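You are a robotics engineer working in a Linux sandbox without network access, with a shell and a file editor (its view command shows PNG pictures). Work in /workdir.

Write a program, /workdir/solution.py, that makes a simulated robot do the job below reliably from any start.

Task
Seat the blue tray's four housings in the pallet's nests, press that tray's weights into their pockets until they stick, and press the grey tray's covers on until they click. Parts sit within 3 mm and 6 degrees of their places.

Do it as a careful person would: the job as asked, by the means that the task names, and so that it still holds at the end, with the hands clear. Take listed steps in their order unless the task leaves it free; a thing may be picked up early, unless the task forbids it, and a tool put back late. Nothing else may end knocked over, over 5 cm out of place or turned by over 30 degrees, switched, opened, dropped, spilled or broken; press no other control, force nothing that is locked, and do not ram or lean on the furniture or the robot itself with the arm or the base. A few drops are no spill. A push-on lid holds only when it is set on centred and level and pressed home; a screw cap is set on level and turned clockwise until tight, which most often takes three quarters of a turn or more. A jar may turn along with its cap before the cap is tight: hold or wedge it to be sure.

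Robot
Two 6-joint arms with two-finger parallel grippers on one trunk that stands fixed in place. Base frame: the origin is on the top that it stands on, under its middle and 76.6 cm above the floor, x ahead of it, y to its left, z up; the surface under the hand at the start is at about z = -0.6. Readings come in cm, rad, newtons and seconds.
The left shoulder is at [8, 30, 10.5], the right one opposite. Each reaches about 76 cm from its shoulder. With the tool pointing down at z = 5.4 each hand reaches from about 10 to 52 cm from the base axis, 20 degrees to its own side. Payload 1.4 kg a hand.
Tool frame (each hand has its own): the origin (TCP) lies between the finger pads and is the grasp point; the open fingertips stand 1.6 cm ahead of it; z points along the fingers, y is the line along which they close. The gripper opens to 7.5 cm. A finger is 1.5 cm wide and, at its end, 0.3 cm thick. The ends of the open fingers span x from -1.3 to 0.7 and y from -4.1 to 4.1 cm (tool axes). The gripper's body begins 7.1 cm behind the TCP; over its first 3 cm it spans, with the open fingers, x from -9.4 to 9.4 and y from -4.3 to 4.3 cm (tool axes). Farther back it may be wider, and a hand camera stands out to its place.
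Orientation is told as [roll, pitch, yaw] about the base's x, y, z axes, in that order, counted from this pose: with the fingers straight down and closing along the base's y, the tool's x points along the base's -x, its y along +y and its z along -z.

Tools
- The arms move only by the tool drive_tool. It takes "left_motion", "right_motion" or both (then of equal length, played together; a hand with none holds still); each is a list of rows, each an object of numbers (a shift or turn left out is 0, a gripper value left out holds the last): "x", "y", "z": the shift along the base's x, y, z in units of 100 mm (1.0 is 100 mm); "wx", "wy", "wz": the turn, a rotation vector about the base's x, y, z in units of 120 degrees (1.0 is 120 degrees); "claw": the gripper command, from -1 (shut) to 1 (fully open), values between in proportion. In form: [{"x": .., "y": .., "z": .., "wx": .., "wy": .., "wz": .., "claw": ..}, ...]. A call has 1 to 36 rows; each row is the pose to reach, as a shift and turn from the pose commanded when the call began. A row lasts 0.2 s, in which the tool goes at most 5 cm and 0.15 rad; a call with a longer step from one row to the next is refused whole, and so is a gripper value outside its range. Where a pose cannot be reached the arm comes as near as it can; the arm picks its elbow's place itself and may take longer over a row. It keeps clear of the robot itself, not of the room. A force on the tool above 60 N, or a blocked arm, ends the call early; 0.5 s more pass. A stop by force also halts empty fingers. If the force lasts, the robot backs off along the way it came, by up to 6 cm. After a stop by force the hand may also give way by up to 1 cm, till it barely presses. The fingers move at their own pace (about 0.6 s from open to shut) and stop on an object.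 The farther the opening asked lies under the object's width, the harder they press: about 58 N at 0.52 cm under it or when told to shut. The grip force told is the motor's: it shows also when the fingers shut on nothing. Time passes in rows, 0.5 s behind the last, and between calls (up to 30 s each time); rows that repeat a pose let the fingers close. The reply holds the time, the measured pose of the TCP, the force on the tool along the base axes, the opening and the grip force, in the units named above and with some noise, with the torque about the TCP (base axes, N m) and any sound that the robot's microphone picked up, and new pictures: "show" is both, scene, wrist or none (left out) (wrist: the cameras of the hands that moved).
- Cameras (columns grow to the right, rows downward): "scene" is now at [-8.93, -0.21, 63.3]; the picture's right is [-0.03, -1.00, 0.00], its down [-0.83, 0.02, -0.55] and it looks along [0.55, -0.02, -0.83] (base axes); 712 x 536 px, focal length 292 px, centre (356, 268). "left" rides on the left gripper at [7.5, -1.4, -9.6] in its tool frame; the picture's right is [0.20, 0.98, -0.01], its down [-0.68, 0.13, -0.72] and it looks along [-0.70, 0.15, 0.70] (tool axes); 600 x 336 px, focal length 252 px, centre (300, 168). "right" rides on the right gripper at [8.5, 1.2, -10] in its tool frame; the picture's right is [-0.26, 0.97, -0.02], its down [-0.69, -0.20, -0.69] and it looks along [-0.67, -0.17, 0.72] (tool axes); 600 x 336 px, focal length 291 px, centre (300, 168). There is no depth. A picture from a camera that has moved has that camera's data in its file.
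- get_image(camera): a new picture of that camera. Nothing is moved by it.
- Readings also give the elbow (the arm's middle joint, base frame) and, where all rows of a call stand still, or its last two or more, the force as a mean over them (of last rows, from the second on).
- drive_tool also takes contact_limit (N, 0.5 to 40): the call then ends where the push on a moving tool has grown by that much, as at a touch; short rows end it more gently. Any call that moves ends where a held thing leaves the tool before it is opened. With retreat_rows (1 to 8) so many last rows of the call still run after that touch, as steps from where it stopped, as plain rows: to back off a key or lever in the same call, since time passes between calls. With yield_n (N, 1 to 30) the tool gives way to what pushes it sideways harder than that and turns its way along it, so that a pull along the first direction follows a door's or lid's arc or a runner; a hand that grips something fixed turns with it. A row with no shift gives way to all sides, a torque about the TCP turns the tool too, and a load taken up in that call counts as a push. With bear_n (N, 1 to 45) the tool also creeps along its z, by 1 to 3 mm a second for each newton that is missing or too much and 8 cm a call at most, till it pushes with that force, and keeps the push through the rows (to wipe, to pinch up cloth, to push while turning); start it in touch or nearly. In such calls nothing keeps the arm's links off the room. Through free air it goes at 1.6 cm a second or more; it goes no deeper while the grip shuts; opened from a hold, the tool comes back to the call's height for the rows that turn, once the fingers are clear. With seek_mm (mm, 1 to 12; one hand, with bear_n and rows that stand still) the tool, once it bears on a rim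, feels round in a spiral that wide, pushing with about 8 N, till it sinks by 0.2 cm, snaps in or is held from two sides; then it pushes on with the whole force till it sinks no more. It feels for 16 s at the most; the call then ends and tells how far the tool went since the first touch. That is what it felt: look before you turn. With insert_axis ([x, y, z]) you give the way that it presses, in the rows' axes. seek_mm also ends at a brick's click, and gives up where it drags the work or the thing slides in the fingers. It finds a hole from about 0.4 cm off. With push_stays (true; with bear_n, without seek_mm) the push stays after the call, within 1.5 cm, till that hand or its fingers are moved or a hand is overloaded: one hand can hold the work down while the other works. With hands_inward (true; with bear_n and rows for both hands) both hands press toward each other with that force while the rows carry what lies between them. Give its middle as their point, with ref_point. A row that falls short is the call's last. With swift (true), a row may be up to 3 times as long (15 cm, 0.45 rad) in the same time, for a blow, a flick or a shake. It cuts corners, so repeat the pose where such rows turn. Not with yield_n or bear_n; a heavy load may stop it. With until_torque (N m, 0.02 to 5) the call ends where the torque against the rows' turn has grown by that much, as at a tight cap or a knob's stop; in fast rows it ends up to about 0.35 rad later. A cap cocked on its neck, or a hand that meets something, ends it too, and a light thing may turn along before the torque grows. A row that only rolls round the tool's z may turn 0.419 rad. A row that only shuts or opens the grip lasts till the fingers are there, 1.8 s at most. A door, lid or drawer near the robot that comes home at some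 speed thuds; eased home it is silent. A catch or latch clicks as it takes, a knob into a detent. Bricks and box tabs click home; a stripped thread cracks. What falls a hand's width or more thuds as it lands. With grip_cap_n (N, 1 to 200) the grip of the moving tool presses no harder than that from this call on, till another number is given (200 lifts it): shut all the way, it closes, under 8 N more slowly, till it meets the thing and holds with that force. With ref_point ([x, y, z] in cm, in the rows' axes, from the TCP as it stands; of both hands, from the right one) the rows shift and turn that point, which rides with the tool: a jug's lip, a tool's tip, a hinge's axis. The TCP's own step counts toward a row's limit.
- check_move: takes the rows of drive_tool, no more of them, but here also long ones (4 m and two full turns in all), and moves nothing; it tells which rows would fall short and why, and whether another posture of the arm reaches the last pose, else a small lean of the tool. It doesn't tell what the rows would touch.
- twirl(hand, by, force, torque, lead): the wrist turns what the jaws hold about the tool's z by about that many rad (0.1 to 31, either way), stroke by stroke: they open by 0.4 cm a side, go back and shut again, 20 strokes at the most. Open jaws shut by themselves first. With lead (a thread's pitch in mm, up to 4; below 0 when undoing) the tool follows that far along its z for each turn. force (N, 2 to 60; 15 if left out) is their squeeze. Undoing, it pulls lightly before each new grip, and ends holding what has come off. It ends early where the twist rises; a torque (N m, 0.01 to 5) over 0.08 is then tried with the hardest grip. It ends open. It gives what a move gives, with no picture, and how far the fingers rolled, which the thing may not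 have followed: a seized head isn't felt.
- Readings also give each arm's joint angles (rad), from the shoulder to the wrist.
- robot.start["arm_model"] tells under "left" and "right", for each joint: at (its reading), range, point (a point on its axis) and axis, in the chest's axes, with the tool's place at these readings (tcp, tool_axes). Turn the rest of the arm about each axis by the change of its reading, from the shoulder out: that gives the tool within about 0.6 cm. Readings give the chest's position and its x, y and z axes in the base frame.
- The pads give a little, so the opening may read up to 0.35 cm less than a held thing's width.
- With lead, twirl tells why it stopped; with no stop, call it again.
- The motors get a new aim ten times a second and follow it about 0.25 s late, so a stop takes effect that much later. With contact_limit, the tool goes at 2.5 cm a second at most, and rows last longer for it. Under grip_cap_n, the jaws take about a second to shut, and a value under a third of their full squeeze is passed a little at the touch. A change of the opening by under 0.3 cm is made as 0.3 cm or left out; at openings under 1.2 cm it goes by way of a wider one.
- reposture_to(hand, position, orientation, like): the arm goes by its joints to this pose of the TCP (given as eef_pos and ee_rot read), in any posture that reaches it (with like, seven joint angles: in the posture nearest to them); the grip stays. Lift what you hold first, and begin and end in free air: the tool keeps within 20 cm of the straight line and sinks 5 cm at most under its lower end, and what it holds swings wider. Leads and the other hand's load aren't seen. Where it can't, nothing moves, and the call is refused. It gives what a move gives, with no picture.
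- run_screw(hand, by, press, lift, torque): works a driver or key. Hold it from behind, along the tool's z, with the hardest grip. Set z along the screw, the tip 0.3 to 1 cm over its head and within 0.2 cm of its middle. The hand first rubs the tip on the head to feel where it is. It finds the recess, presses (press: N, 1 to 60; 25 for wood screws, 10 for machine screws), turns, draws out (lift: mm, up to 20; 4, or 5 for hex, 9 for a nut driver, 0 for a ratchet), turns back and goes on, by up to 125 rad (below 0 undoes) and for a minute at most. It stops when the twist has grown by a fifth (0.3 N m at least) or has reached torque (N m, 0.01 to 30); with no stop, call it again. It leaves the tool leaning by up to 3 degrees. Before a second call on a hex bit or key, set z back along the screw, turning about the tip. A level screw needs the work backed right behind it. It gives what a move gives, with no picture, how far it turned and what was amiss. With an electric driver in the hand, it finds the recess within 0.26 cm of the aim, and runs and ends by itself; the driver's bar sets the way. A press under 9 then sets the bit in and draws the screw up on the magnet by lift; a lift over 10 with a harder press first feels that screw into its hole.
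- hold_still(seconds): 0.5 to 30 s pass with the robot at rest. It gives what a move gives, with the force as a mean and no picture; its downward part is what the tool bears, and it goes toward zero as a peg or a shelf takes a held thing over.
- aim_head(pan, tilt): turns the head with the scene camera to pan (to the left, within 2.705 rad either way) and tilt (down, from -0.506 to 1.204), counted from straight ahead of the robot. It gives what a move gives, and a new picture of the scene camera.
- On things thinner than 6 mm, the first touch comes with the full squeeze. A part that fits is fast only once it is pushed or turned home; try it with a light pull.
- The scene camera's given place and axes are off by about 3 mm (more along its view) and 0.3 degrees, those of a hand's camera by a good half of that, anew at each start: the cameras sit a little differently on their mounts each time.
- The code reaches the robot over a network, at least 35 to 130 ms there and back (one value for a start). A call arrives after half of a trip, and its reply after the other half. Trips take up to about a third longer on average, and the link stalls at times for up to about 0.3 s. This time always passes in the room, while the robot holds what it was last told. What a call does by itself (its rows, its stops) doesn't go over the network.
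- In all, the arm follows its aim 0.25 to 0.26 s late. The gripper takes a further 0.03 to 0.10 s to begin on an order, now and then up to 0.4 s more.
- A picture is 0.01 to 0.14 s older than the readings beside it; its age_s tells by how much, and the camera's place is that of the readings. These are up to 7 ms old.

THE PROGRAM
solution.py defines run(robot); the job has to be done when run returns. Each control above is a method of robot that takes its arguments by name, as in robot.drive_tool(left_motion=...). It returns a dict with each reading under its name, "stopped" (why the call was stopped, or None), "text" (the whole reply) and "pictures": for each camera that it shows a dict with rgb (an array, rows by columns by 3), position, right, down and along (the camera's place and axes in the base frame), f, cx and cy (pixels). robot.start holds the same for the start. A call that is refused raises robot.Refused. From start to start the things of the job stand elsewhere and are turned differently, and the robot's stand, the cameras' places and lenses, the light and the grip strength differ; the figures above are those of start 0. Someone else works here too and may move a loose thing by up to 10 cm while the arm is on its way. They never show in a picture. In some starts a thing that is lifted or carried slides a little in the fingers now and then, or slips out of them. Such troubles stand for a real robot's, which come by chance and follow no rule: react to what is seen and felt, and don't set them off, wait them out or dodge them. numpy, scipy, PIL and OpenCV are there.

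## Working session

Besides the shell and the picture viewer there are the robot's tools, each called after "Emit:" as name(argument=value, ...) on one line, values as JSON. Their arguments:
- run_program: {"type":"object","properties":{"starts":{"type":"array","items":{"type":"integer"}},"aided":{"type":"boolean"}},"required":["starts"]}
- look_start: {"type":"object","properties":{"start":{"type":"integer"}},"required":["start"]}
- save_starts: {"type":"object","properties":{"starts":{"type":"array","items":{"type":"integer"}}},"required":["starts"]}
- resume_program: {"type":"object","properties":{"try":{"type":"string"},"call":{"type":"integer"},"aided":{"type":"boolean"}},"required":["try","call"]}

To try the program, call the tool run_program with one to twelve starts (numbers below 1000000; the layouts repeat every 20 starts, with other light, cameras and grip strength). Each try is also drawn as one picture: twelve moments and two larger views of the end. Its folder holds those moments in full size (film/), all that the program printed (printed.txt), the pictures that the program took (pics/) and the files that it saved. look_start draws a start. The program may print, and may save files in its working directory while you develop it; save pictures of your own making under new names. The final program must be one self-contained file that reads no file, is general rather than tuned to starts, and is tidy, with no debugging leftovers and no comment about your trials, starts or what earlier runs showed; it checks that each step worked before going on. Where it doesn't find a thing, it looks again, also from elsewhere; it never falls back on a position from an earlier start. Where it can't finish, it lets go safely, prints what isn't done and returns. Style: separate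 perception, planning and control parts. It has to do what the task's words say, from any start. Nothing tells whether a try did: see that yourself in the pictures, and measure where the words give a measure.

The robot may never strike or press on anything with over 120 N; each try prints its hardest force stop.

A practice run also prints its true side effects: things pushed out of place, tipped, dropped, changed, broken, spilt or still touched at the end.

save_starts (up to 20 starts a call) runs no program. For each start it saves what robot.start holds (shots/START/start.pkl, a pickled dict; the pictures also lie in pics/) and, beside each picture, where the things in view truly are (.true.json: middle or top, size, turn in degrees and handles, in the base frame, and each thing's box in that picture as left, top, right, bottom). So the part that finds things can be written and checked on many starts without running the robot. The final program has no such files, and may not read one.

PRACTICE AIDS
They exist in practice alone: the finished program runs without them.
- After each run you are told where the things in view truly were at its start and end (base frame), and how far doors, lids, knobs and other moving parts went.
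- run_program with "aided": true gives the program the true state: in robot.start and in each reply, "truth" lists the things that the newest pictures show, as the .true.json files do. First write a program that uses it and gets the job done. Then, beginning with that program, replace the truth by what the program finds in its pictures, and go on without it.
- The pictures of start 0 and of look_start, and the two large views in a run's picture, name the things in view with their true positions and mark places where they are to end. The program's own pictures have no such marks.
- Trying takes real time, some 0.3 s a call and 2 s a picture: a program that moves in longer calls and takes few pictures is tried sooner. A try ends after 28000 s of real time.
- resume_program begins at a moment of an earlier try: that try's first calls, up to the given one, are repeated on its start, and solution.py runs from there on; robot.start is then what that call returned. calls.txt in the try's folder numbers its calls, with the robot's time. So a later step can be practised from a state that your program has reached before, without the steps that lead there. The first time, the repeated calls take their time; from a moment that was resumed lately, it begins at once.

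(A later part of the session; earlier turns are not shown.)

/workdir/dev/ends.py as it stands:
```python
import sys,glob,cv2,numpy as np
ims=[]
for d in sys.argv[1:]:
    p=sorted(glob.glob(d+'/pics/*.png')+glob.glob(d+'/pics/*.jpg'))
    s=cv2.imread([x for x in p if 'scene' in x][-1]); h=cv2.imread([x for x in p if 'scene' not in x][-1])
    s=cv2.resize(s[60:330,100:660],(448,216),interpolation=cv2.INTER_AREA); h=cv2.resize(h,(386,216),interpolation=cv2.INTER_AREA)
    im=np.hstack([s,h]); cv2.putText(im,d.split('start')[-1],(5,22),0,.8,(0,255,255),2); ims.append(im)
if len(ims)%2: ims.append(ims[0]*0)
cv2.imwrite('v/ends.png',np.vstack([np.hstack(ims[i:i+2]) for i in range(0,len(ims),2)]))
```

Emit:
run_program(starts=[200001,310042,420063,530084,640105,750126,860147,970168,180189,290210,400237,510259])

```text
start 200001: the program ran to its end; ended at 490 s after 360 calls; force stops 0; side effects: none; picture: runs/042_start200001/film.png
truly, at the start (base frame, cm): nest pallet middle [29.7, -1.2, 0.9], turned -92.0 degrees; speaker housing middle [28.5, 19.3, 2.2], turned 159.0 degrees; speaker housing middle [29.3, 31.3, 2.2], turned -41.0 degrees; speaker housing middle [42.9, 17.6, 2.2], turned -40.0 degrees; speaker housing middle [44.2, 29.7, 2.2], turned 52.0 degrees; ballast weight middle [50.9, 14.1, 1.5], turned 159.0 degrees; housing cover middle [36.7, -22.0, 0.9], turned 0.0 degrees; ballast weight middle [51.9, 19.0, 1.5], turned 163.0 degrees; housing cover middle [34.4, -33.6, 0.9], turned 134.0 degrees; ballast weight middle [51.9, 24.6, 1.5], turned -10.0 degrees; housing cover middle [24.9, -20.4, 0.9], turned -41.0 degrees; ballast weight middle [52.5, 30.1, 1.5], turned 164.0 degrees; housing cover middle [22.0, -32.7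, 0.9], turned 2.0 degrees; housing tray middle [39.2, 23.6, 0.6], turned 83.0 degrees; work board middle [45.5, 33.3, -0.2], turned -97.0 degrees; mobile phone middle [43.8, 40.0, 0.5], turned -96.0 degrees
truly, at the end (base frame, cm): nest pallet middle [29.7, -1.3, 0.9], turned -92.0 degrees; speaker housing middle [23.4, -6.3, 2.6], turned 178.0 degrees; speaker housing middle [23.7, 4.1, 2.6], turned -3.0 degrees; speaker housing middle [35.7, -6.7, 2.6], turned -2.0 degrees; speaker housing middle [36.2, 3.7, 2.6], turned -2.0 degrees; housing cover middle [36.0, 3.7, 4.8], turned 178.0 degrees; ballast weight middle [35.7, -6.7, 2.7], turned 178.0 degrees; housing cover middle [35.5, -6.6, 4.8], turned 177.0 degrees; housing cover middle [23.9, 4.1, 4.8], turned -2.0 degrees; ballast weight middle [36.2, 3.7, 2.7], turned 177.0 degrees; housing cover middle [23.6, -6.3, 4.8], turned -3.0 degrees; steel weight middle [24.0, -51.3, 2.2], turned -68.0 degrees; steel weight middle [18.8, -54.6, 1.2], turned -71.0 degrees; steel weight middle [23.1, -52.1, 1.6], turned -174.0 degrees; steel weight middle [20.9, -49.0, 1.6], turned 23.0 degrees; steel weight middle [19.4, -51.2, 0.9], turned -6.0 degrees
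truly, parts that move: kitchen scale tare button slides from 0 (shut) to 2 (open) mm: -0 at the start, -0 to -0 on the way, -0 at the end
Setback: a housing isn't where it was seen.
All housings are seated, with their weights stuck and their covers clicked on.

start 310042: the program ran to its end; ended at 462 s after 329 calls; force stops 0; side effects: none; picture: runs/042_start310042/film.png
truly, at the start (base frame, cm): nest pallet middle [29.4, 3.7, 1.2], turned -93.0 degrees; speaker housing middle [25.1, 25.2, 2.5], turned 176.0 degrees; speaker housing middle [27.9, 36.0, 2.5], turned -102.0 degrees; speaker housing middle [38.7, 24.4, 2.5], turned -5.0 degrees; speaker housing middle [40.2, 35.8, 2.5], turned 87.0 degrees; ballast weight middle [47.9, 21.9, 1.8], turned 173.0 degrees; housing cover middle [34.1, -15.2, 1.2], turned 93.0 degrees; ballast weight middle [48.5, 26.8, 1.8], turned 4.0 degrees; housing cover middle [34.0, -26.2, 1.2], turned 170.0 degrees; ballast weight middle [48.7, 32.3, 1.8], turned -174.0 degrees; housing cover middle [22.9, -14.6, 1.2], turned -115.0 degrees; ballast weight middle [48.7, 36.9, 1.8], turned -176.0 degrees; housing cover middle [21.4, -25.6, 1.2], turned -160.0 degrees; housing tray middle [35.5, 30.2, 0.9], turned 87.0 degrees; work board middle [41.2, 40.2, 0.1], turned -93.0 degrees; steel weight middle [36.6, -44.4, 1.9], turned -128.0 degrees
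truly, at the end (base frame, cm): nest pallet middle [29.4, 3.7, 1.2], turned -93.0 degrees; speaker housing middle [22.9, -1.2, 2.9], turned 178.0 degrees; speaker housing middle [23.5, 9.2, 2.9], turned 176.0 degrees; speaker housing middle [35.2, -1.9, 2.9], turned -4.0 degrees; speaker housing middle [35.8, 8.5, 2.9], turned -3.0 degrees; housing cover middle [36.0, 8.5, 5.1], turned -4.0 degrees; ballast weight middle [35.2, -1.9, 3.0], turned -3.0 degrees; housing cover middle [35.0, -1.9, 5.1], turned 177.0 degrees; ballast weight middle [35.8, 8.5, 3.0], turned 176.0 degrees; housing cover middle [23.3, 9.2, 5.1], turned 175.0 degrees; housing cover middle [22.7, -1.2, 5.1], turned 177.0 degrees; steel weight middle [23.0, -54.2, 2.4], turned 81.0 degrees; steel weight middle [22.9, -54.5, 1.9], turned 131.0 degrees; steel weight middle [21.8, -56.6, 2.0], turned -49.0 degrees; steel weight middle [19.9, -49.2, 1.5], turned -68.0 degrees; steel weight middle [21.4, -54.0, 1.2], turned 11.0 degrees
truly, parts that move: kitchen scale tare button slides from 0 (shut) to 2 (open) mm: -0 at the start, -0 to -0 on the way, -0 at the end
All housings are seated, with their weights stuck and their covers clicked on.

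start 420063: the program ran to its end; ended at 598 s after 423 calls; force stops 0; side effects: none; picture: runs/042_start420063/film.png
truly, at the start (base frame, cm): nest pallet middle [27.9, -22.9, 1.0], turned -94.0 degrees; speaker housing middle [24.7, 1.2, 2.3], turned -67.0 degrees; speaker housing middle [24.5, 12.1, 2.3], turned -6.0 degrees; speaker housing middle [37.7, -3.3, 2.3], turned 145.0 degrees; speaker housing middle [39.1, 8.2, 2.3], turned -166.0 degrees; ballast weight middle [46.9, -5.9, 1.6], turned 170.0 degrees; housing cover middle [32.8, -41.8, 1.0], turned -82.0 degrees; ballast weight middle [47.9, -0.5, 1.6], turned -3.0 degrees; housing cover middle [31.8, -53.0, 1.0], turned 178.0 degrees; ballast weight middle [48.5, 5.3, 1.6], turned 171.0 degrees; housing cover middle [18.7, -40.0, 1.0], turned 13.0 degrees; ballast weight middle [48.5, 9.8, 1.6], turned 165.0 degrees; housing cover middle [19.4, -50.8, 1.0], turned -5.0 degrees; leaflet middle [51.7, -34.3, 13.0], turned -96.0 degrees; mobile phone middle [39.3, 20.0, 0.6], turned -95.0 degrees; work board middle [41.1, 13.3, -0.1], turned -96.0 degrees
truly, at the end (base frame, cm): nest pallet middle [27.9, -22.9, 1.0], turned -94.0 degrees; speaker housing middle [21.3, -27.7, 2.7], turned 174.0 degrees; speaker housing middle [34.5, -18.3, 2.7], turned -4.0 degrees; speaker housing middle [33.7, -28.5, 2.7], turned 176.0 degrees; speaker housing middle [22.1, -17.2, 2.7], turned 177.0 degrees; housing cover middle [34.7, -18.3, 4.9], turned -5.0 degrees; ballast weight middle [34.5, -18.3, 2.8], turned -5.0 degrees; housing cover middle [33.5, -28.5, 4.9], turned 176.0 degrees; housing cover middle [21.9, -17.2, 4.9], turned 176.0 degrees; ballast weight middle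 [21.3, -27.7, 2.8], turned 172.0 degrees; housing cover middle [21.5, -27.7, 4.9], turned -7.0 degrees; cover tray middle [25.5, -46.7, 0.2], turned -96.0 degrees; steel weight middle [25.8, -66.4, 1.3], turned -11.0 degrees; steel weight middle [17.1, -68.4, 1.3], turned 37.0 degrees; steel weight middle [18.2, -69.5, 1.7], turned 25.0 degrees; steel weight middle [22.0, -69.5, 1.7], turned 33.0 degrees
Setback: a housing isn't where it was seen.
All housings are seated, with their weights stuck and their covers clicked on.

start 530084: the program ran to its end; ended at 572 s after 416 calls; force stops 0; side effects: none; picture: runs/042_start530084/film.png
truly, at the start (base frame, cm): nest pallet middle [30.8, -7.8, 0.4], turned -91.0 degrees; speaker housing middle [26.4, 12.7, 1.7], turned 82.0 degrees; speaker housing middle [26.7, 24.4, 1.7], turned -24.0 degrees; speaker housing middle [38.6, 13.1, 1.7], turned 99.0 degrees; speaker housing middle [38.6, 24.7, 1.7], turned -165.0 degrees; ballast weight middle [48.2, 12.0, 1.0], turned 19.0 degrees; housing cover middle [38.1, -25.3, 0.4], turned -4.0 degrees; ballast weight middle [48.9, 16.7, 1.0], turned 3.0 degrees; housing cover middle [37.0, -37.0, 0.4], turned -175.0 degrees; ballast weight middle [48.0, 21.8, 1.0], turned 3.0 degrees; housing cover middle [24.3, -26.5, 0.4], turned 176.0 degrees; ballast weight middle [48.2, 27.7, 1.0], turned -7.0 degrees; housing cover middle [23.1, -37.0, 0.4], turned 171.0 degrees; work board middle [39.7, 29.9, -0.7], turned -90.0 degrees; mobile phone middle [37.2, 36.3, 0.0], turned -89.0 degrees; housing tray middle [35.3, 19.0, 0.1], turned 92.0 degrees
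truly, at the end (base frame, cm): nest pallet middle [30.8, -7.8, 0.4], turned -91.0 degrees; speaker housing middle [36.8, -13.2, 2.2], turned -2.0 degrees; speaker housing middle [24.7, -2.4, 2.2], turned -1.0 degrees; speaker housing middle [24.5, -12.9, 2.2], turned 179.0 degrees; speaker housing middle [37.1, -2.7, 2.2], turned 178.0 degrees; ballast weight middle [36.8, -13.2, 2.2], turned -2.0 degrees; housing cover middle [37.3, -2.7, 4.3], turned -1.0 degrees; housing cover middle [36.6, -13.2, 4.3], turned 178.0 degrees; ballast weight middle [24.5, -12.9, 2.2], turned -179.0 degrees; housing cover middle [24.5, -2.4, 4.3], turned 178.0 degrees; ballast weight middle [24.7, -2.4, 2.2], turned -2.0 degrees; housing cover middle [24.3, -12.9, 4.3], turned -180.0 degrees; steel weight middle [23.9, -53.8, 0.7], turned 43.0 degrees; steel weight middle [25.1, -54.7, 1.1], turned 30.0 degrees; steel weight middle [23.8, -57.1, 0.5], turned 1.0 degrees; steel weight middle [28.5, -56.6, 1.8], turned -61.0 degrees
truly, parts that move: kitchen scale tare button slides from 0 (shut) to 2 (open) mm: -0 at the start, -0 to -0 on the way, -0 at the end
All housings are seated, with their weights stuck and their covers clicked on.

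start 640105: the program ran to its end; ended at 536 s after 398 calls; force stops 0; side effects: none; picture: runs/042_start640105/film.png
truly, at the start (base frame, cm): nest pallet middle [34.6, 1.7, 1.0], turned -86.0 degrees; speaker housing middle [29.9, 22.9, 2.3], turned -4.0 degrees; speaker housing middle [31.5, 34.1, 2.3], turned 125.0 degrees; speaker housing middle [43.8, 24.1, 2.3], turned -7.0 degrees; speaker housing middle [42.4, 36.0, 2.3], turned 9.0 degrees; ballast weight middle [52.9, 20.9, 1.6], turned 23.0 degrees; housing cover middle [42.1, -17.2, 1.0], turned 34.0 degrees; ballast weight middle [53.0, 26.3, 1.6], turned -2.0 degrees; housing cover middle [41.5, -27.9, 1.0], turned -170.0 degrees; ballast weight middle [52.7, 30.7, 1.6], turned 12.0 degrees; housing cover middle [29.7, -16.4, 1.0], turned -45.0 degrees; ballast weight middle [52.7, 36.5, 1.6], turned -174.0 degrees; housing cover middle [27.7, -26.8, 1.0], turned 146.0 degrees; housing tray middle [40.0, 28.5, 0.7], turned 90.0 degrees; cover tray middle [34.2, -22.4, 0.2], turned -91.0 degrees; work board middle [44.6, 38.7, -0.1], turned -91.0 degrees
truly, at the end (base frame, cm): nest pallet middle [34.6, 1.7, 1.0], turned -86.0 degrees; speaker housing middle [28.7, -3.9, 2.7], turned 3.0 degrees; speaker housing middle [28.0, 6.5, 2.7], turned -177.0 degrees; speaker housing middle [41.1, -3.1, 2.8], turned 3.0 degrees; speaker housing middle [40.5, 7.3, 2.7], turned 4.0 degrees; housing cover middle [28.2, 6.5, 4.9], turned 4.0 degrees; ballast weight middle [41.1, -3.1, 2.8], turned 3.0 degrees; housing cover middle [41.3, -3.1, 4.9], turned 2.0 degrees; housing cover middle [40.3, 7.3, 4.9], turned -175.0 degrees; ballast weight middle [40.5, 7.3, 2.8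], turned -176.0 degrees; housing cover middle [28.5, -3.9, 4.9], turned -178.0 degrees; steel weight middle [27.4, -51.5, 1.3], turned -65.0 degrees; steel weight middle [27.6, -48.1, 1.0], turned 0.0 degrees; steel weight middle [29.1, -56.3, 1.0], turned 13.0 degrees; steel weight middle [28.9, -45.7, 1.7], turned 30.0 degrees; steel weight middle [30.8, -56.4, 2.2], turned 84.0 degrees
All housings are seated, with their weights stuck and their covers clicked on.

start 750126: the program ran to its end; ended at 527 s after 392 calls; force stops 0; side effects: none; picture: runs/042_start750126/film.png
truly, at the start (base frame, cm): nest pallet middle [32.3, -2.8, 0.4], turned -90.0 degrees; speaker housing middle [31.1, 18.0, 1.8], turned 158.0 degrees; speaker housing middle [27.9, 30.9, 1.8], turned -8.0 degrees; speaker housing middle [43.4, 18.7, 1.8], turned -30.0 degrees; speaker housing middle [41.5, 30.1, 1.8], turned -48.0 degrees; ballast weight middle [52.2, 15.4, 1.0], turned -175.0 degrees; housing cover middle [39.6, -22.0, 0.5], turned -61.0 degrees; ballast weight middle [51.8, 20.8, 1.0], turned -178.0 degrees; housing cover middle [40.1, -33.0, 0.5], turned -162.0 degrees; ballast weight middle [52.6, 25.2, 1.0], turned 168.0 degrees; housing cover middle [26.1, -21.1, 0.5], turned 174.0 degrees; ballast weight middle [52.4, 30.4, 1.0], turned -158.0 degrees; housing cover middle [27.2, -33.1, 0.5], turned 141.0 degrees; housing tray middle [39.2, 23.5, 0.2], turned 88.0 degrees; work board middle [44.7, 33.6, -0.6], turned -92.0 degrees; cover tray middle [32.6, -27.3, -0.4], turned -92.0 degrees
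truly, at the end (base frame, cm): nest pallet middle [32.3, -2.8, 0.4], turned -90.0 degrees; speaker housing middle [26.1, -8.1, 2.2], turned -179.0 degrees; speaker housing middle [26.1, 2.3, 2.2], turned 1.0 degrees; speaker housing middle [38.5, -8.0, 2.2], turned 0.0 degrees; speaker housing middle [38.5, 2.5, 2.2], turned -1.0 degrees; ballast weight middle [38.5, -8.0, 2.2], turned 178.0 degrees; housing cover middle [38.7, -8.0, 4.3], turned 0.0 degrees; housing cover middle [38.7, 2.5, 4.3], turned 0.0 degrees; ballast weight middle [38.5, 2.5, 2.2], turned 180.0 degrees; housing cover middle [25.9, 2.3, 4.3], turned -180.0 degrees; housing cover middle [25.9, -8.1, 4.3], turned 179.0 degrees; steel weight middle [25.2, -52.7, 0.5], turned -1.0 degrees; steel weight middle [25.5, -49.4, 0.7], turned 40.0 degrees; steel weight middle [25.0, -56.2, 0.7], turned -67.0 degrees; steel weight middle [26.6, -50.4, 1.1], turned 28.0 degrees; steel weight middle [29.0, -53.3, 1.1], turned -170.0 degrees
truly, parts that move: kitchen scale tare button slides from 0 (shut) to 2 (open) mm: -0 at the start, -0 to -0 on the way, -0 at the end
All housings are seated, with their weights stuck and their covers clicked on.

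start 860147: the program ran to its end; ended at 519 s after 365 calls; force stops 0; side effects: none; picture: runs/042_start860147/film.png
truly, at the start (base frame, cm): nest pallet middle [34.1, 5.3, 0.9], turned -93.0 degrees; speaker housing middle [31.5, 24.8, 2.2], turned 1.0 degrees; speaker housing middle [29.9, 37.8, 2.2], turned -5.0 degrees; speaker housing middle [43.6, 24.2, 2.2], turned -51.0 degrees; speaker housing middle [44.3, 36.8, 2.2], turned -171.0 degrees; ballast weight middle [53.3, 21.2, 1.4], turned -7.0 degrees; housing cover middle [39.0, -14.8, 0.9], turned 43.0 degrees; ballast weight middle [53.2, 26.0, 1.4], turned 163.0 degrees; housing cover middle [37.6, -26.5, 0.9], turned 164.0 degrees; ballast weight middle [53.9, 31.2, 1.4], turned -167.0 degrees; housing cover middle [23.9, -10.9, 1.0], turned 109.0 degrees; ballast weight middle [54.6, 36.7, 1.4], turned 8.0 degrees; housing cover middle [24.0, -25.0, 0.9], turned 161.0 degrees; housing tray middle [40.6, 30.1, 0.6], turned 85.0 degrees; steel weight middle [31.7, -39.9, 1.2], turned -11.0 degrees; work board middle [46.6, 39.9, -0.2], turned -95.0 degrees
truly, at the end (base frame, cm): nest pallet middle [34.1, 5.3, 0.9], turned -93.0 degrees; speaker housing middle [27.6, 0.3, 2.6], turned -3.0 degrees; speaker housing middle [28.2, 10.8, 2.6], turned -2.0 degrees; speaker housing middle [40.1, -0.2, 2.6], turned -4.0 degrees; speaker housing middle [40.6, 10.2, 2.6], turned 178.0 degrees; ballast weight middle [40.1, -0.2, 2.7], turned -3.0 degrees; housing cover middle [39.9, -0.2, 4.7], turned 177.0 degrees; ballast weight middle [27.6, 0.3, 2.7], turned 177.0 degrees; housing cover middle [27.4, 0.3, 4.7], turned 176.0 degrees; housing cover middle [40.4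, 10.2, 4.7], turned 179.0 degrees; housing cover middle [28.4, 10.8, 4.7], turned -3.0 degrees; steel weight middle [25.1, -53.8, 2.0], turned 79.0 degrees; steel weight middle [22.2, -48.7, 1.1], turned -70.0 degrees; steel weight middle [23.8, -56.2, 1.7], turned -51.0 degrees; steel weight middle [23.4, -53.6, 0.9], turned 8.0 degrees; steel weight middle [25.0, -54.1, 1.5], turned 128.0 degrees
All housings are seated, with their weights stuck and their covers clicked on.

start 970168: the program ran to its end; ended at 475 s after 354 calls; force stops 0; side effects: none; picture: runs/042_start970168/film.png
truly, at the start (base frame, cm): nest pallet middle [33.9, 7.4, 1.3], turned -93.0 degrees; speaker housing middle [29.0, 30.2, 2.6], turned -11.0 degrees; speaker housing middle [29.3, 40.0, 2.6], turned -1.0 degrees; speaker housing middle [43.2, 26.8, 2.6], turned 148.0 degrees; speaker housing middle [42.2, 38.3, 2.6], turned 167.0 degrees; ballast weight middle [51.8, 25.1, 1.8], turned 167.0 degrees; housing cover middle [40.1, -11.8, 1.3], turned -77.0 degrees; ballast weight middle [51.8, 30.1, 1.8], turned 8.0 degrees; housing cover middle [38.6, -22.9, 1.3], turned -4.0 degrees; ballast weight middle [52.3, 35.0, 1.8], turned 179.0 degrees; housing cover middle [25.7, -10.8, 1.3], turned 12.0 degrees; ballast weight middle [53.4, 40.4, 1.8], turned -35.0 degrees; housing cover middle [26.2, -21.4, 1.3], turned 138.0 degrees; housing tray middle [39.5, 33.2, 1.0], turned 87.0 degrees; steel weight middle [33.4, -37.1, 1.6], turned -9.0 degrees; steel weight middle [40.8, -41.5, 2.0], turned -128.0 degrees
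truly, at the end (base frame, cm): nest pallet middle [33.9, 7.4, 1.3], turned -93.0 degrees; speaker housing middle [27.5, 2.6, 3.0], turned -4.0 degrees; speaker housing middle [28.0, 12.9, 3.0], turned -4.0 degrees; speaker housing middle [39.8, 1.9, 3.0], turned 177.0 degrees; speaker housing middle [40.4, 12.2, 3.0], turned 176.0 degrees; ballast weight middle [39.8, 1.9, 3.0], turned 177.0 degrees; housing cover middle [40.0, 1.8, 5.1], turned -2.0 degrees; housing cover middle [27.8, 12.9, 5.1], turned 177.0 degrees; housing cover middle [40.6, 12.2, 5.1], turned -4.0 degrees; housing cover middle [27.3, 2.6, 5.1], turned 176.0 degrees; steel weight middle [26.1, -53.7, 2.1], turned -49.0 degrees; steel weight middle [27.4, -51.3, 2.4], turned 81.0 degrees; steel weight middle [25.7, -51.1, 1.3], turned 11.0 degrees; steel weight middle [26.4, -54.7, 1.6], turned -155.0 degrees; steel weight middle [27.2, -51.6, 1.9], turned 131.0 degrees; steel weight middle [24.2, -46.3, 1.5], turned -68.0 degrees
All housings are seated, with their weights stuck and their covers clicked on.

start 180189: the program ran to its end; ended at 525 s after 351 calls; force stops 0; side effects: none; picture: runs/042_start180189/film.png
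truly, at the start (base frame, cm): nest pallet middle [33.4, 7.2, 0.9], turned -80.0 degrees; speaker housing middle [26.0, 26.1, 2.2], turned 139.0 degrees; speaker housing middle [23.4, 39.9, 2.2], turned -16.0 degrees; speaker housing middle [37.5, 27.1, 2.2], turned 36.0 degrees; speaker housing middle [36.5, 41.1, 2.2], turned -177.0 degrees; ballast weight middle [48.7, 27.1, 1.5], turned 12.0 degrees; housing cover middle [41.6, -9.9, 0.9], turned 160.0 degrees; ballast weight middle [48.3, 31.9, 1.5], turned -9.0 degrees; housing cover middle [42.6, -21.0, 0.9], turned -168.0 degrees; ballast weight middle [48.3, 37.2, 1.5], turned -10.0 degrees; housing cover middle [27.7, -12.2, 0.9], turned -158.0 degrees; ballast weight middle [47.3, 42.2, 1.5], turned 179.0 degrees; housing cover middle [28.8, -23.3, 0.9], turned -50.0 degrees; steel weight middle [39.4, -36.9, 1.2], turned -1.0 degrees; housing tray middle [35.4, 33.6, 0.6], turned 95.0 degrees; steel weight middle [39.2, -40.1, 0.9], turned -50.0 degrees
truly, at the end (base frame, cm): nest pallet middle [33.4, 7.2, 0.9], turned -80.0 degrees; speaker housing middle [28.2, 1.0, 2.6], turned -170.0 degrees; speaker housing middle [26.4, 11.3, 2.6], turned 9.0 degrees; speaker housing middle [40.4, 3.2, 2.6], turned 10.0 degrees; speaker housing middle [38.6, 13.4, 2.6], turned -170.0 degrees; ballast weight middle [40.4, 3.2, 2.7], turned 10.0 degrees; housing cover middle [26.6, 11.3, 4.8], turned 9.0 degrees; housing cover middle [40.6, 3.2, 4.8], turned 9.0 degrees; housing cover middle [38.8, 13.5, 4.8], turned 10.0 degrees; housing cover middle [28.4, 1.0, 4.8], turned 10.0 degrees; steel weight middle [31.7, -47.2, 1.2], turned -59.0 degrees; steel weight middle [33.9, -51.8, 0.9], turned 19.0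 degrees; steel weight middle [31.6, -43.8, 0.9], turned 6.0 degrees; steel weight middle [34.6, -54.3, 1.7], turned -40.0 degrees; steel weight middle [35.5, -51.7, 2.1], turned 89.0 degrees; steel weight middle [35.5, -52.1, 1.6], turned 139.0 degrees
All housings are seated, with their weights stuck and their covers clicked on.

start 290210: the program ran to its end; ended at 572 s after 429 calls; force stops 0; side effects: none; picture: runs/042_start290210/film.png
truly, at the start (base frame, cm): nest pallet middle [34.0, -8.3, 0.7], turned -96.0 degrees; speaker housing middle [31.1, 13.0, 2.0], turned -29.0 degrees; speaker housing middle [33.2, 23.5, 2.0], turned 5.0 degrees; speaker housing middle [43.3, 11.1, 2.0], turned -147.0 degrees; speaker housing middle [46.4, 22.9, 2.0], turned 53.0 degrees; ballast weight middle [53.4, 8.5, 1.2], turned 179.0 degrees; housing cover middle [37.5, -26.7, 0.7], turned -47.0 degrees; ballast weight middle [53.6, 14.2, 1.2], turned 175.0 degrees; housing cover middle [38.8, -38.0, 0.7], turned 36.0 degrees; ballast weight middle [54.9, 18.9, 1.2], turned -38.0 degrees; housing cover middle [25.5, -25.4, 0.7], turned -52.0 degrees; ballast weight middle [55.3, 24.2, 1.2], turned 5.0 degrees; housing cover middle [23.9, -36.9, 0.7], turned 125.0 degrees; mobile phone middle [45.6, 34.0, 0.3], turned -95.0 degrees; work board middle [47.3, 27.3, -0.4], turned -96.0 degrees; cover tray middle [31.1, -31.8, -0.1], turned -97.0 degrees
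truly, at the end (base frame, cm): nest pallet middle [34.0, -8.3, 0.7], turned -96.0 degrees; speaker housing middle [39.5, -14.1, 2.4], turned 175.0 degrees; speaker housing middle [28.3, -2.5, 2.4], turned -5.0 degrees; speaker housing middle [27.3, -12.9, 2.4], turned 174.0 degrees; speaker housing middle [40.7, -3.7, 2.4], turned -6.0 degrees; ballast weight middle [39.5, -14.1, 2.5], turned 174.0 degrees; housing cover middle [39.7, -14.1, 4.5], turned -5.0 degrees; housing cover middle [40.5, -3.7, 4.5], turned 175.0 degrees; housing cover middle [28.5, -2.5, 4.5], turned -7.0 degrees; ballast weight middle [28.3, -2.5, 2.5], turned -8.0 degrees; housing cover middle [27.1, -12.9, 4.5], turned 175.0 degrees; steel weight middle [22.8, -54.2, 1.0], turned 36.0 degrees; steel weight middle [23.8, -55.3, 1.3], turned 24.0 degrees; steel weight middle [22.3, -57.5, 0.7], turned -5.0 degrees; steel weight middle [27.0, -57.5, 2.0], turned -67.0 degrees; steel weight middle [27.6, -55.3, 1.4], turned 32.0 degrees
truly, parts that move: kitchen scale tare button slides from 0 (shut) to 2 (open) mm: -0 at the start, -0 to -0 on the way, -0 at the end
All housings are seated, with their weights stuck and their covers clicked on.

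start 400237: the program ran to its end; ended at 474 s after 369 calls; force stops 0; side effects: none; picture: runs/042_start400237/film.png
truly, at the start (base frame, cm): nest pallet middle [32.7, 1.1, 0.4], turned -89.0 degrees; speaker housing middle [24.6, 21.3, 1.7], turned 28.0 degrees; speaker housing middle [25.0, 31.4, 1.7], turned -162.0 degrees; speaker housing middle [39.3, 21.3, 1.7], turned 116.0 degrees; speaker housing middle [37.2, 33.3, 1.7], turned -163.0 degrees; ballast weight middle [48.0, 19.2, 1.0], turned -4.0 degrees; housing cover middle [36.8, -17.7, 0.4], turned -92.0 degrees; ballast weight middle [47.5, 24.6, 1.0], turned 7.0 degrees; housing cover middle [38.3, -28.8, 0.4], turned -168.0 degrees; ballast weight middle [47.4, 29.5, 1.0], turned 13.0 degrees; housing cover middle [22.0, -16.4, 0.5], turned 177.0 degrees; ballast weight middle [48.0, 34.3, 1.0], turned -166.0 degrees; housing cover middle [23.8, -30.3, 0.4], turned -8.0 degrees; housing tray middle [34.8, 26.8, 0.1], turned 90.0 degrees; work board middle [40.5, 36.9, -0.7], turned -89.0 degrees; cover tray middle [30.8, -24.1, -0.4], turned -82.0 degrees
truly, at the end (base frame, cm): nest pallet middle [32.7, 1.1, 0.4], turned -89.0 degrees; speaker housing middle [26.6, -4.3, 2.1], turned 2.0 degrees; speaker housing middle [26.3, 6.2, 2.1], turned -179.0 degrees; speaker housing middle [39.0, -3.9, 2.1], turned -179.0 degrees; speaker housing middle [38.8, 6.4, 2.1], turned -178.0 degrees; ballast weight middle [39.0, -3.9, 2.2], turned 1.0 degrees; housing cover middle [38.6, 6.4, 4.3], turned -178.0 degrees; housing cover middle [38.8, -3.9, 4.3], turned -179.0 degrees; housing cover middle [26.1, 6.2, 4.3], turned 179.0 degrees; ballast weight middle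 [38.8, 6.4, 2.2], turned -178.0 degrees; housing cover middle [26.8, -4.3, 4.3], turned 2.0 degrees; steel weight middle [26.4, -53.9, 0.7], turned -63.0 degrees; steel weight middle [26.5, -50.5, 0.4], turned 2.0 degrees; steel weight middle [26.5, -47.1, 0.7], turned 44.0 degrees; steel weight middle [27.7, -48.0, 1.1], turned 31.0 degrees; steel weight middle [30.3, -50.8, 1.1], turned -166.0 degrees
truly, parts that move: kitchen scale tare button slides from 0 (shut) to 2 (open) mm: -0 at the start, -0 to -0 on the way, -0 at the end
All housings are seated, with their weights stuck and their covers clicked on.

start 510259: the program ran to its end; ended at 580 s after 409 calls; force stops 0; side effects: none; picture: runs/042_start510259/film.png
truly, at the start (base frame, cm): nest pallet middle [31.4, -10.0, 0.7], turned -88.0 degrees; speaker housing middle [30.2, 11.4, 2.0], turned 152.0 degrees; speaker housing middle [29.7, 22.2, 2.0], turned 42.0 degrees; speaker housing middle [41.9, 11.0, 2.0], turned 49.0 degrees; speaker housing middle [42.5, 21.9, 2.0], turned 26.0 degrees; ballast weight middle [51.4, 6.5, 1.3], turned 154.0 degrees; housing cover middle [35.3, -29.3, 0.7], turned 53.0 degrees; ballast weight middle [51.8, 12.5, 1.3], turned 170.0 degrees; housing cover middle [37.5, -41.1, 0.7], turned 25.0 degrees; ballast weight middle [52.1, 17.0, 1.3], turned -15.0 degrees; housing cover middle [23.7, -28.7, 0.7], turned 95.0 degrees; ballast weight middle [52.8, 22.0, 1.3], turned 168.0 degrees; housing cover middle [23.9, -40.0, 0.7], turned -17.0 degrees; mobile phone middle [43.3, 32.2, 0.3], turned -94.0 degrees; work board middle [45.2, 25.6, -0.4], turned -95.0 degrees; cover tray middle [29.8, -34.7, -0.1], turned -94.0 degrees
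truly, at the end (base frame, cm): nest pallet middle [31.4, -10.0, 0.7], turned -88.0 degrees; speaker housing middle [37.8, -15.1, 2.4], turned -179.0 degrees; speaker housing middle [25.0, -4.9, 2.4], turned 2.0 degrees; speaker housing middle [25.3, -15.4, 2.4], turned -179.0 degrees; speaker housing middle [37.5, -4.6, 2.4], turned 1.0 degrees; housing cover middle [37.3, -4.6, 4.6], turned -179.0 degrees; ballast weight middle [37.8, -15.1, 2.5], turned -178.0 degrees; housing cover middle [38.0, -15.1, 4.6], turned 2.0 degrees; ballast weight middle [25.0, -4.9, 2.5], turned 3.0 degrees; housing cover middle [24.8, -5.0, 4.6], turned -177.0 degrees; housing cover middle [25.5, -15.4, 4.6], turned 1.0 degrees; steel weight middle [22.6, -56.5, 1.0], turned 38.0 degrees; steel weight middle [23.7, -57.5, 1.3], turned 26.0 degrees; steel weight middle [22.3, -59.8, 0.7], turned -4.0 degrees; steel weight middle [27.5, -57.5, 1.4], turned 34.0 degrees; steel weight middle [26.9, -59.7, 2.0], turned -66.0 degrees
truly, parts that move: kitchen scale tare button slides from 0 (shut) to 2 (open) mm: -0 at the start, -0 to -0 on the way, -0 at the end
Setback: a housing isn't where it was seen.
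All housings are seated, with their weights stuck and their covers clicked on.
```

```bash
cd /workdir && cp solution.py /tmp/final_v3.py && wc -l solution.py && python3 dev/ends.py runs/042_start* && ls v/ends.png && grep -nE "open\(|pickle|np\.load|imread|imwrite|truth|DEV|TODO|start [0-9]|run [0-9]" solution.py | head -20
```

```text
1892 solution.py
v/ends.png
```

```bash
cd /workdir && for d in runs/042_start*; do [ -d $d ] && echo "== $d" && tail -n 6 $d/printed.txt; done; python3 -m pyflakes solution.py 2>&1 | head
```

```text
== runs/042_start180189
All housings are seated, with their weights stuck and their covers clicked on.
== runs/042_start200001
Setback: a housing isn't where it was seen.
All housings are seated, with their weights stuck and their covers clicked on.
== runs/042_start290210
All housings are seated, with their weights stuck and their covers clicked on.
== runs/042_start310042
All housings are seated, with their weights stuck and their covers clicked on.
== runs/042_start400237
All housings are seated, with their weights stuck and their covers clicked on.
== runs/042_start420063
Setback: a housing isn't where it was seen.
All housings are seated, with their weights stuck and their covers clicked on.
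== runs/042_start510259
Setback: a housing isn't where it was seen.
All housings are seated, with their weights stuck and their covers clicked on.
== runs/042_start530084
All housings are seated, with their weights stuck and their covers clicked on.
== runs/042_start640105
All housings are seated, with their weights stuck and their covers clicked on.
== runs/042_start750126
All housings are seated, with their weights stuck and their covers clicked on.
== runs/042_start860147
All housings are seated, with their weights stuck and their covers clicked on.
== runs/042_start970168
All housings are seated, with their weights stuck and their covers clicked on.
python3.13: No module named pyflakes
```

View /workdir/v/ends.png

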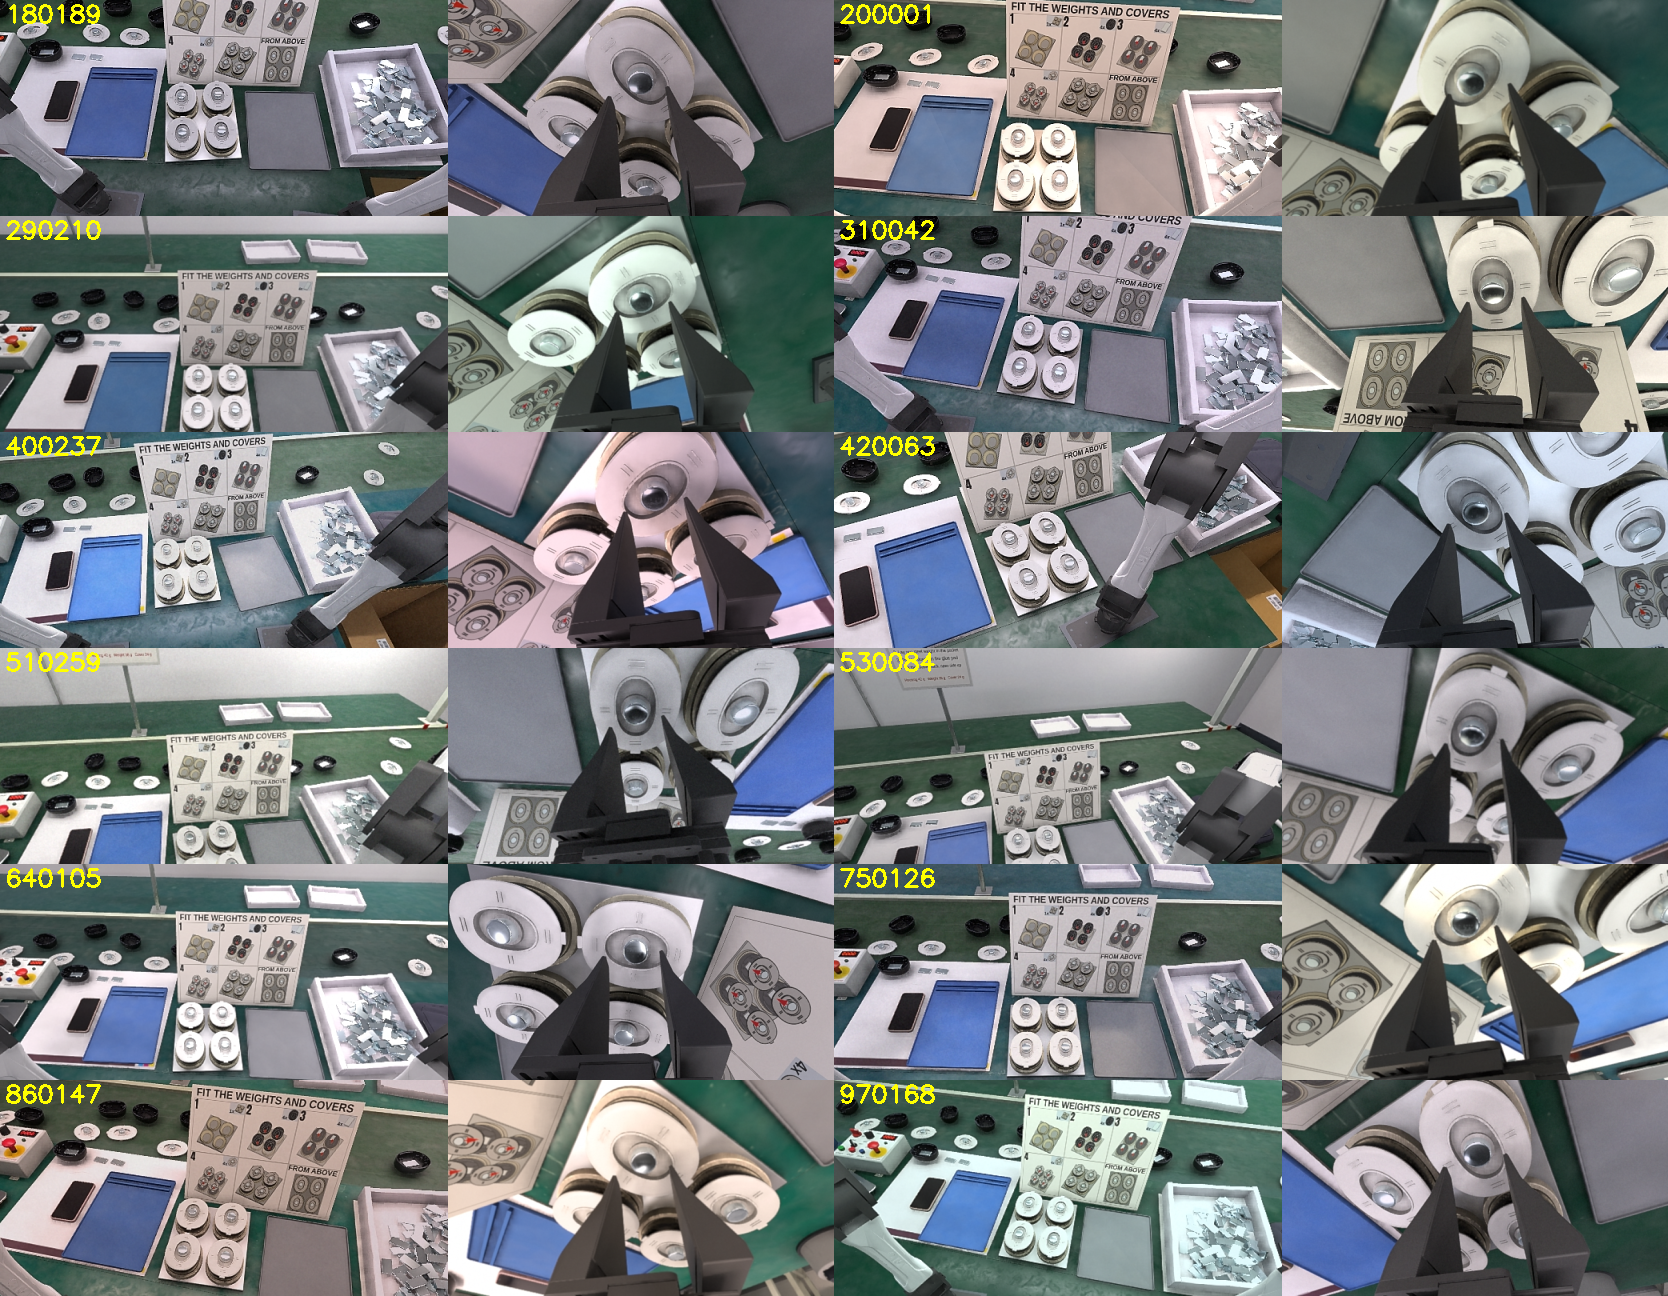

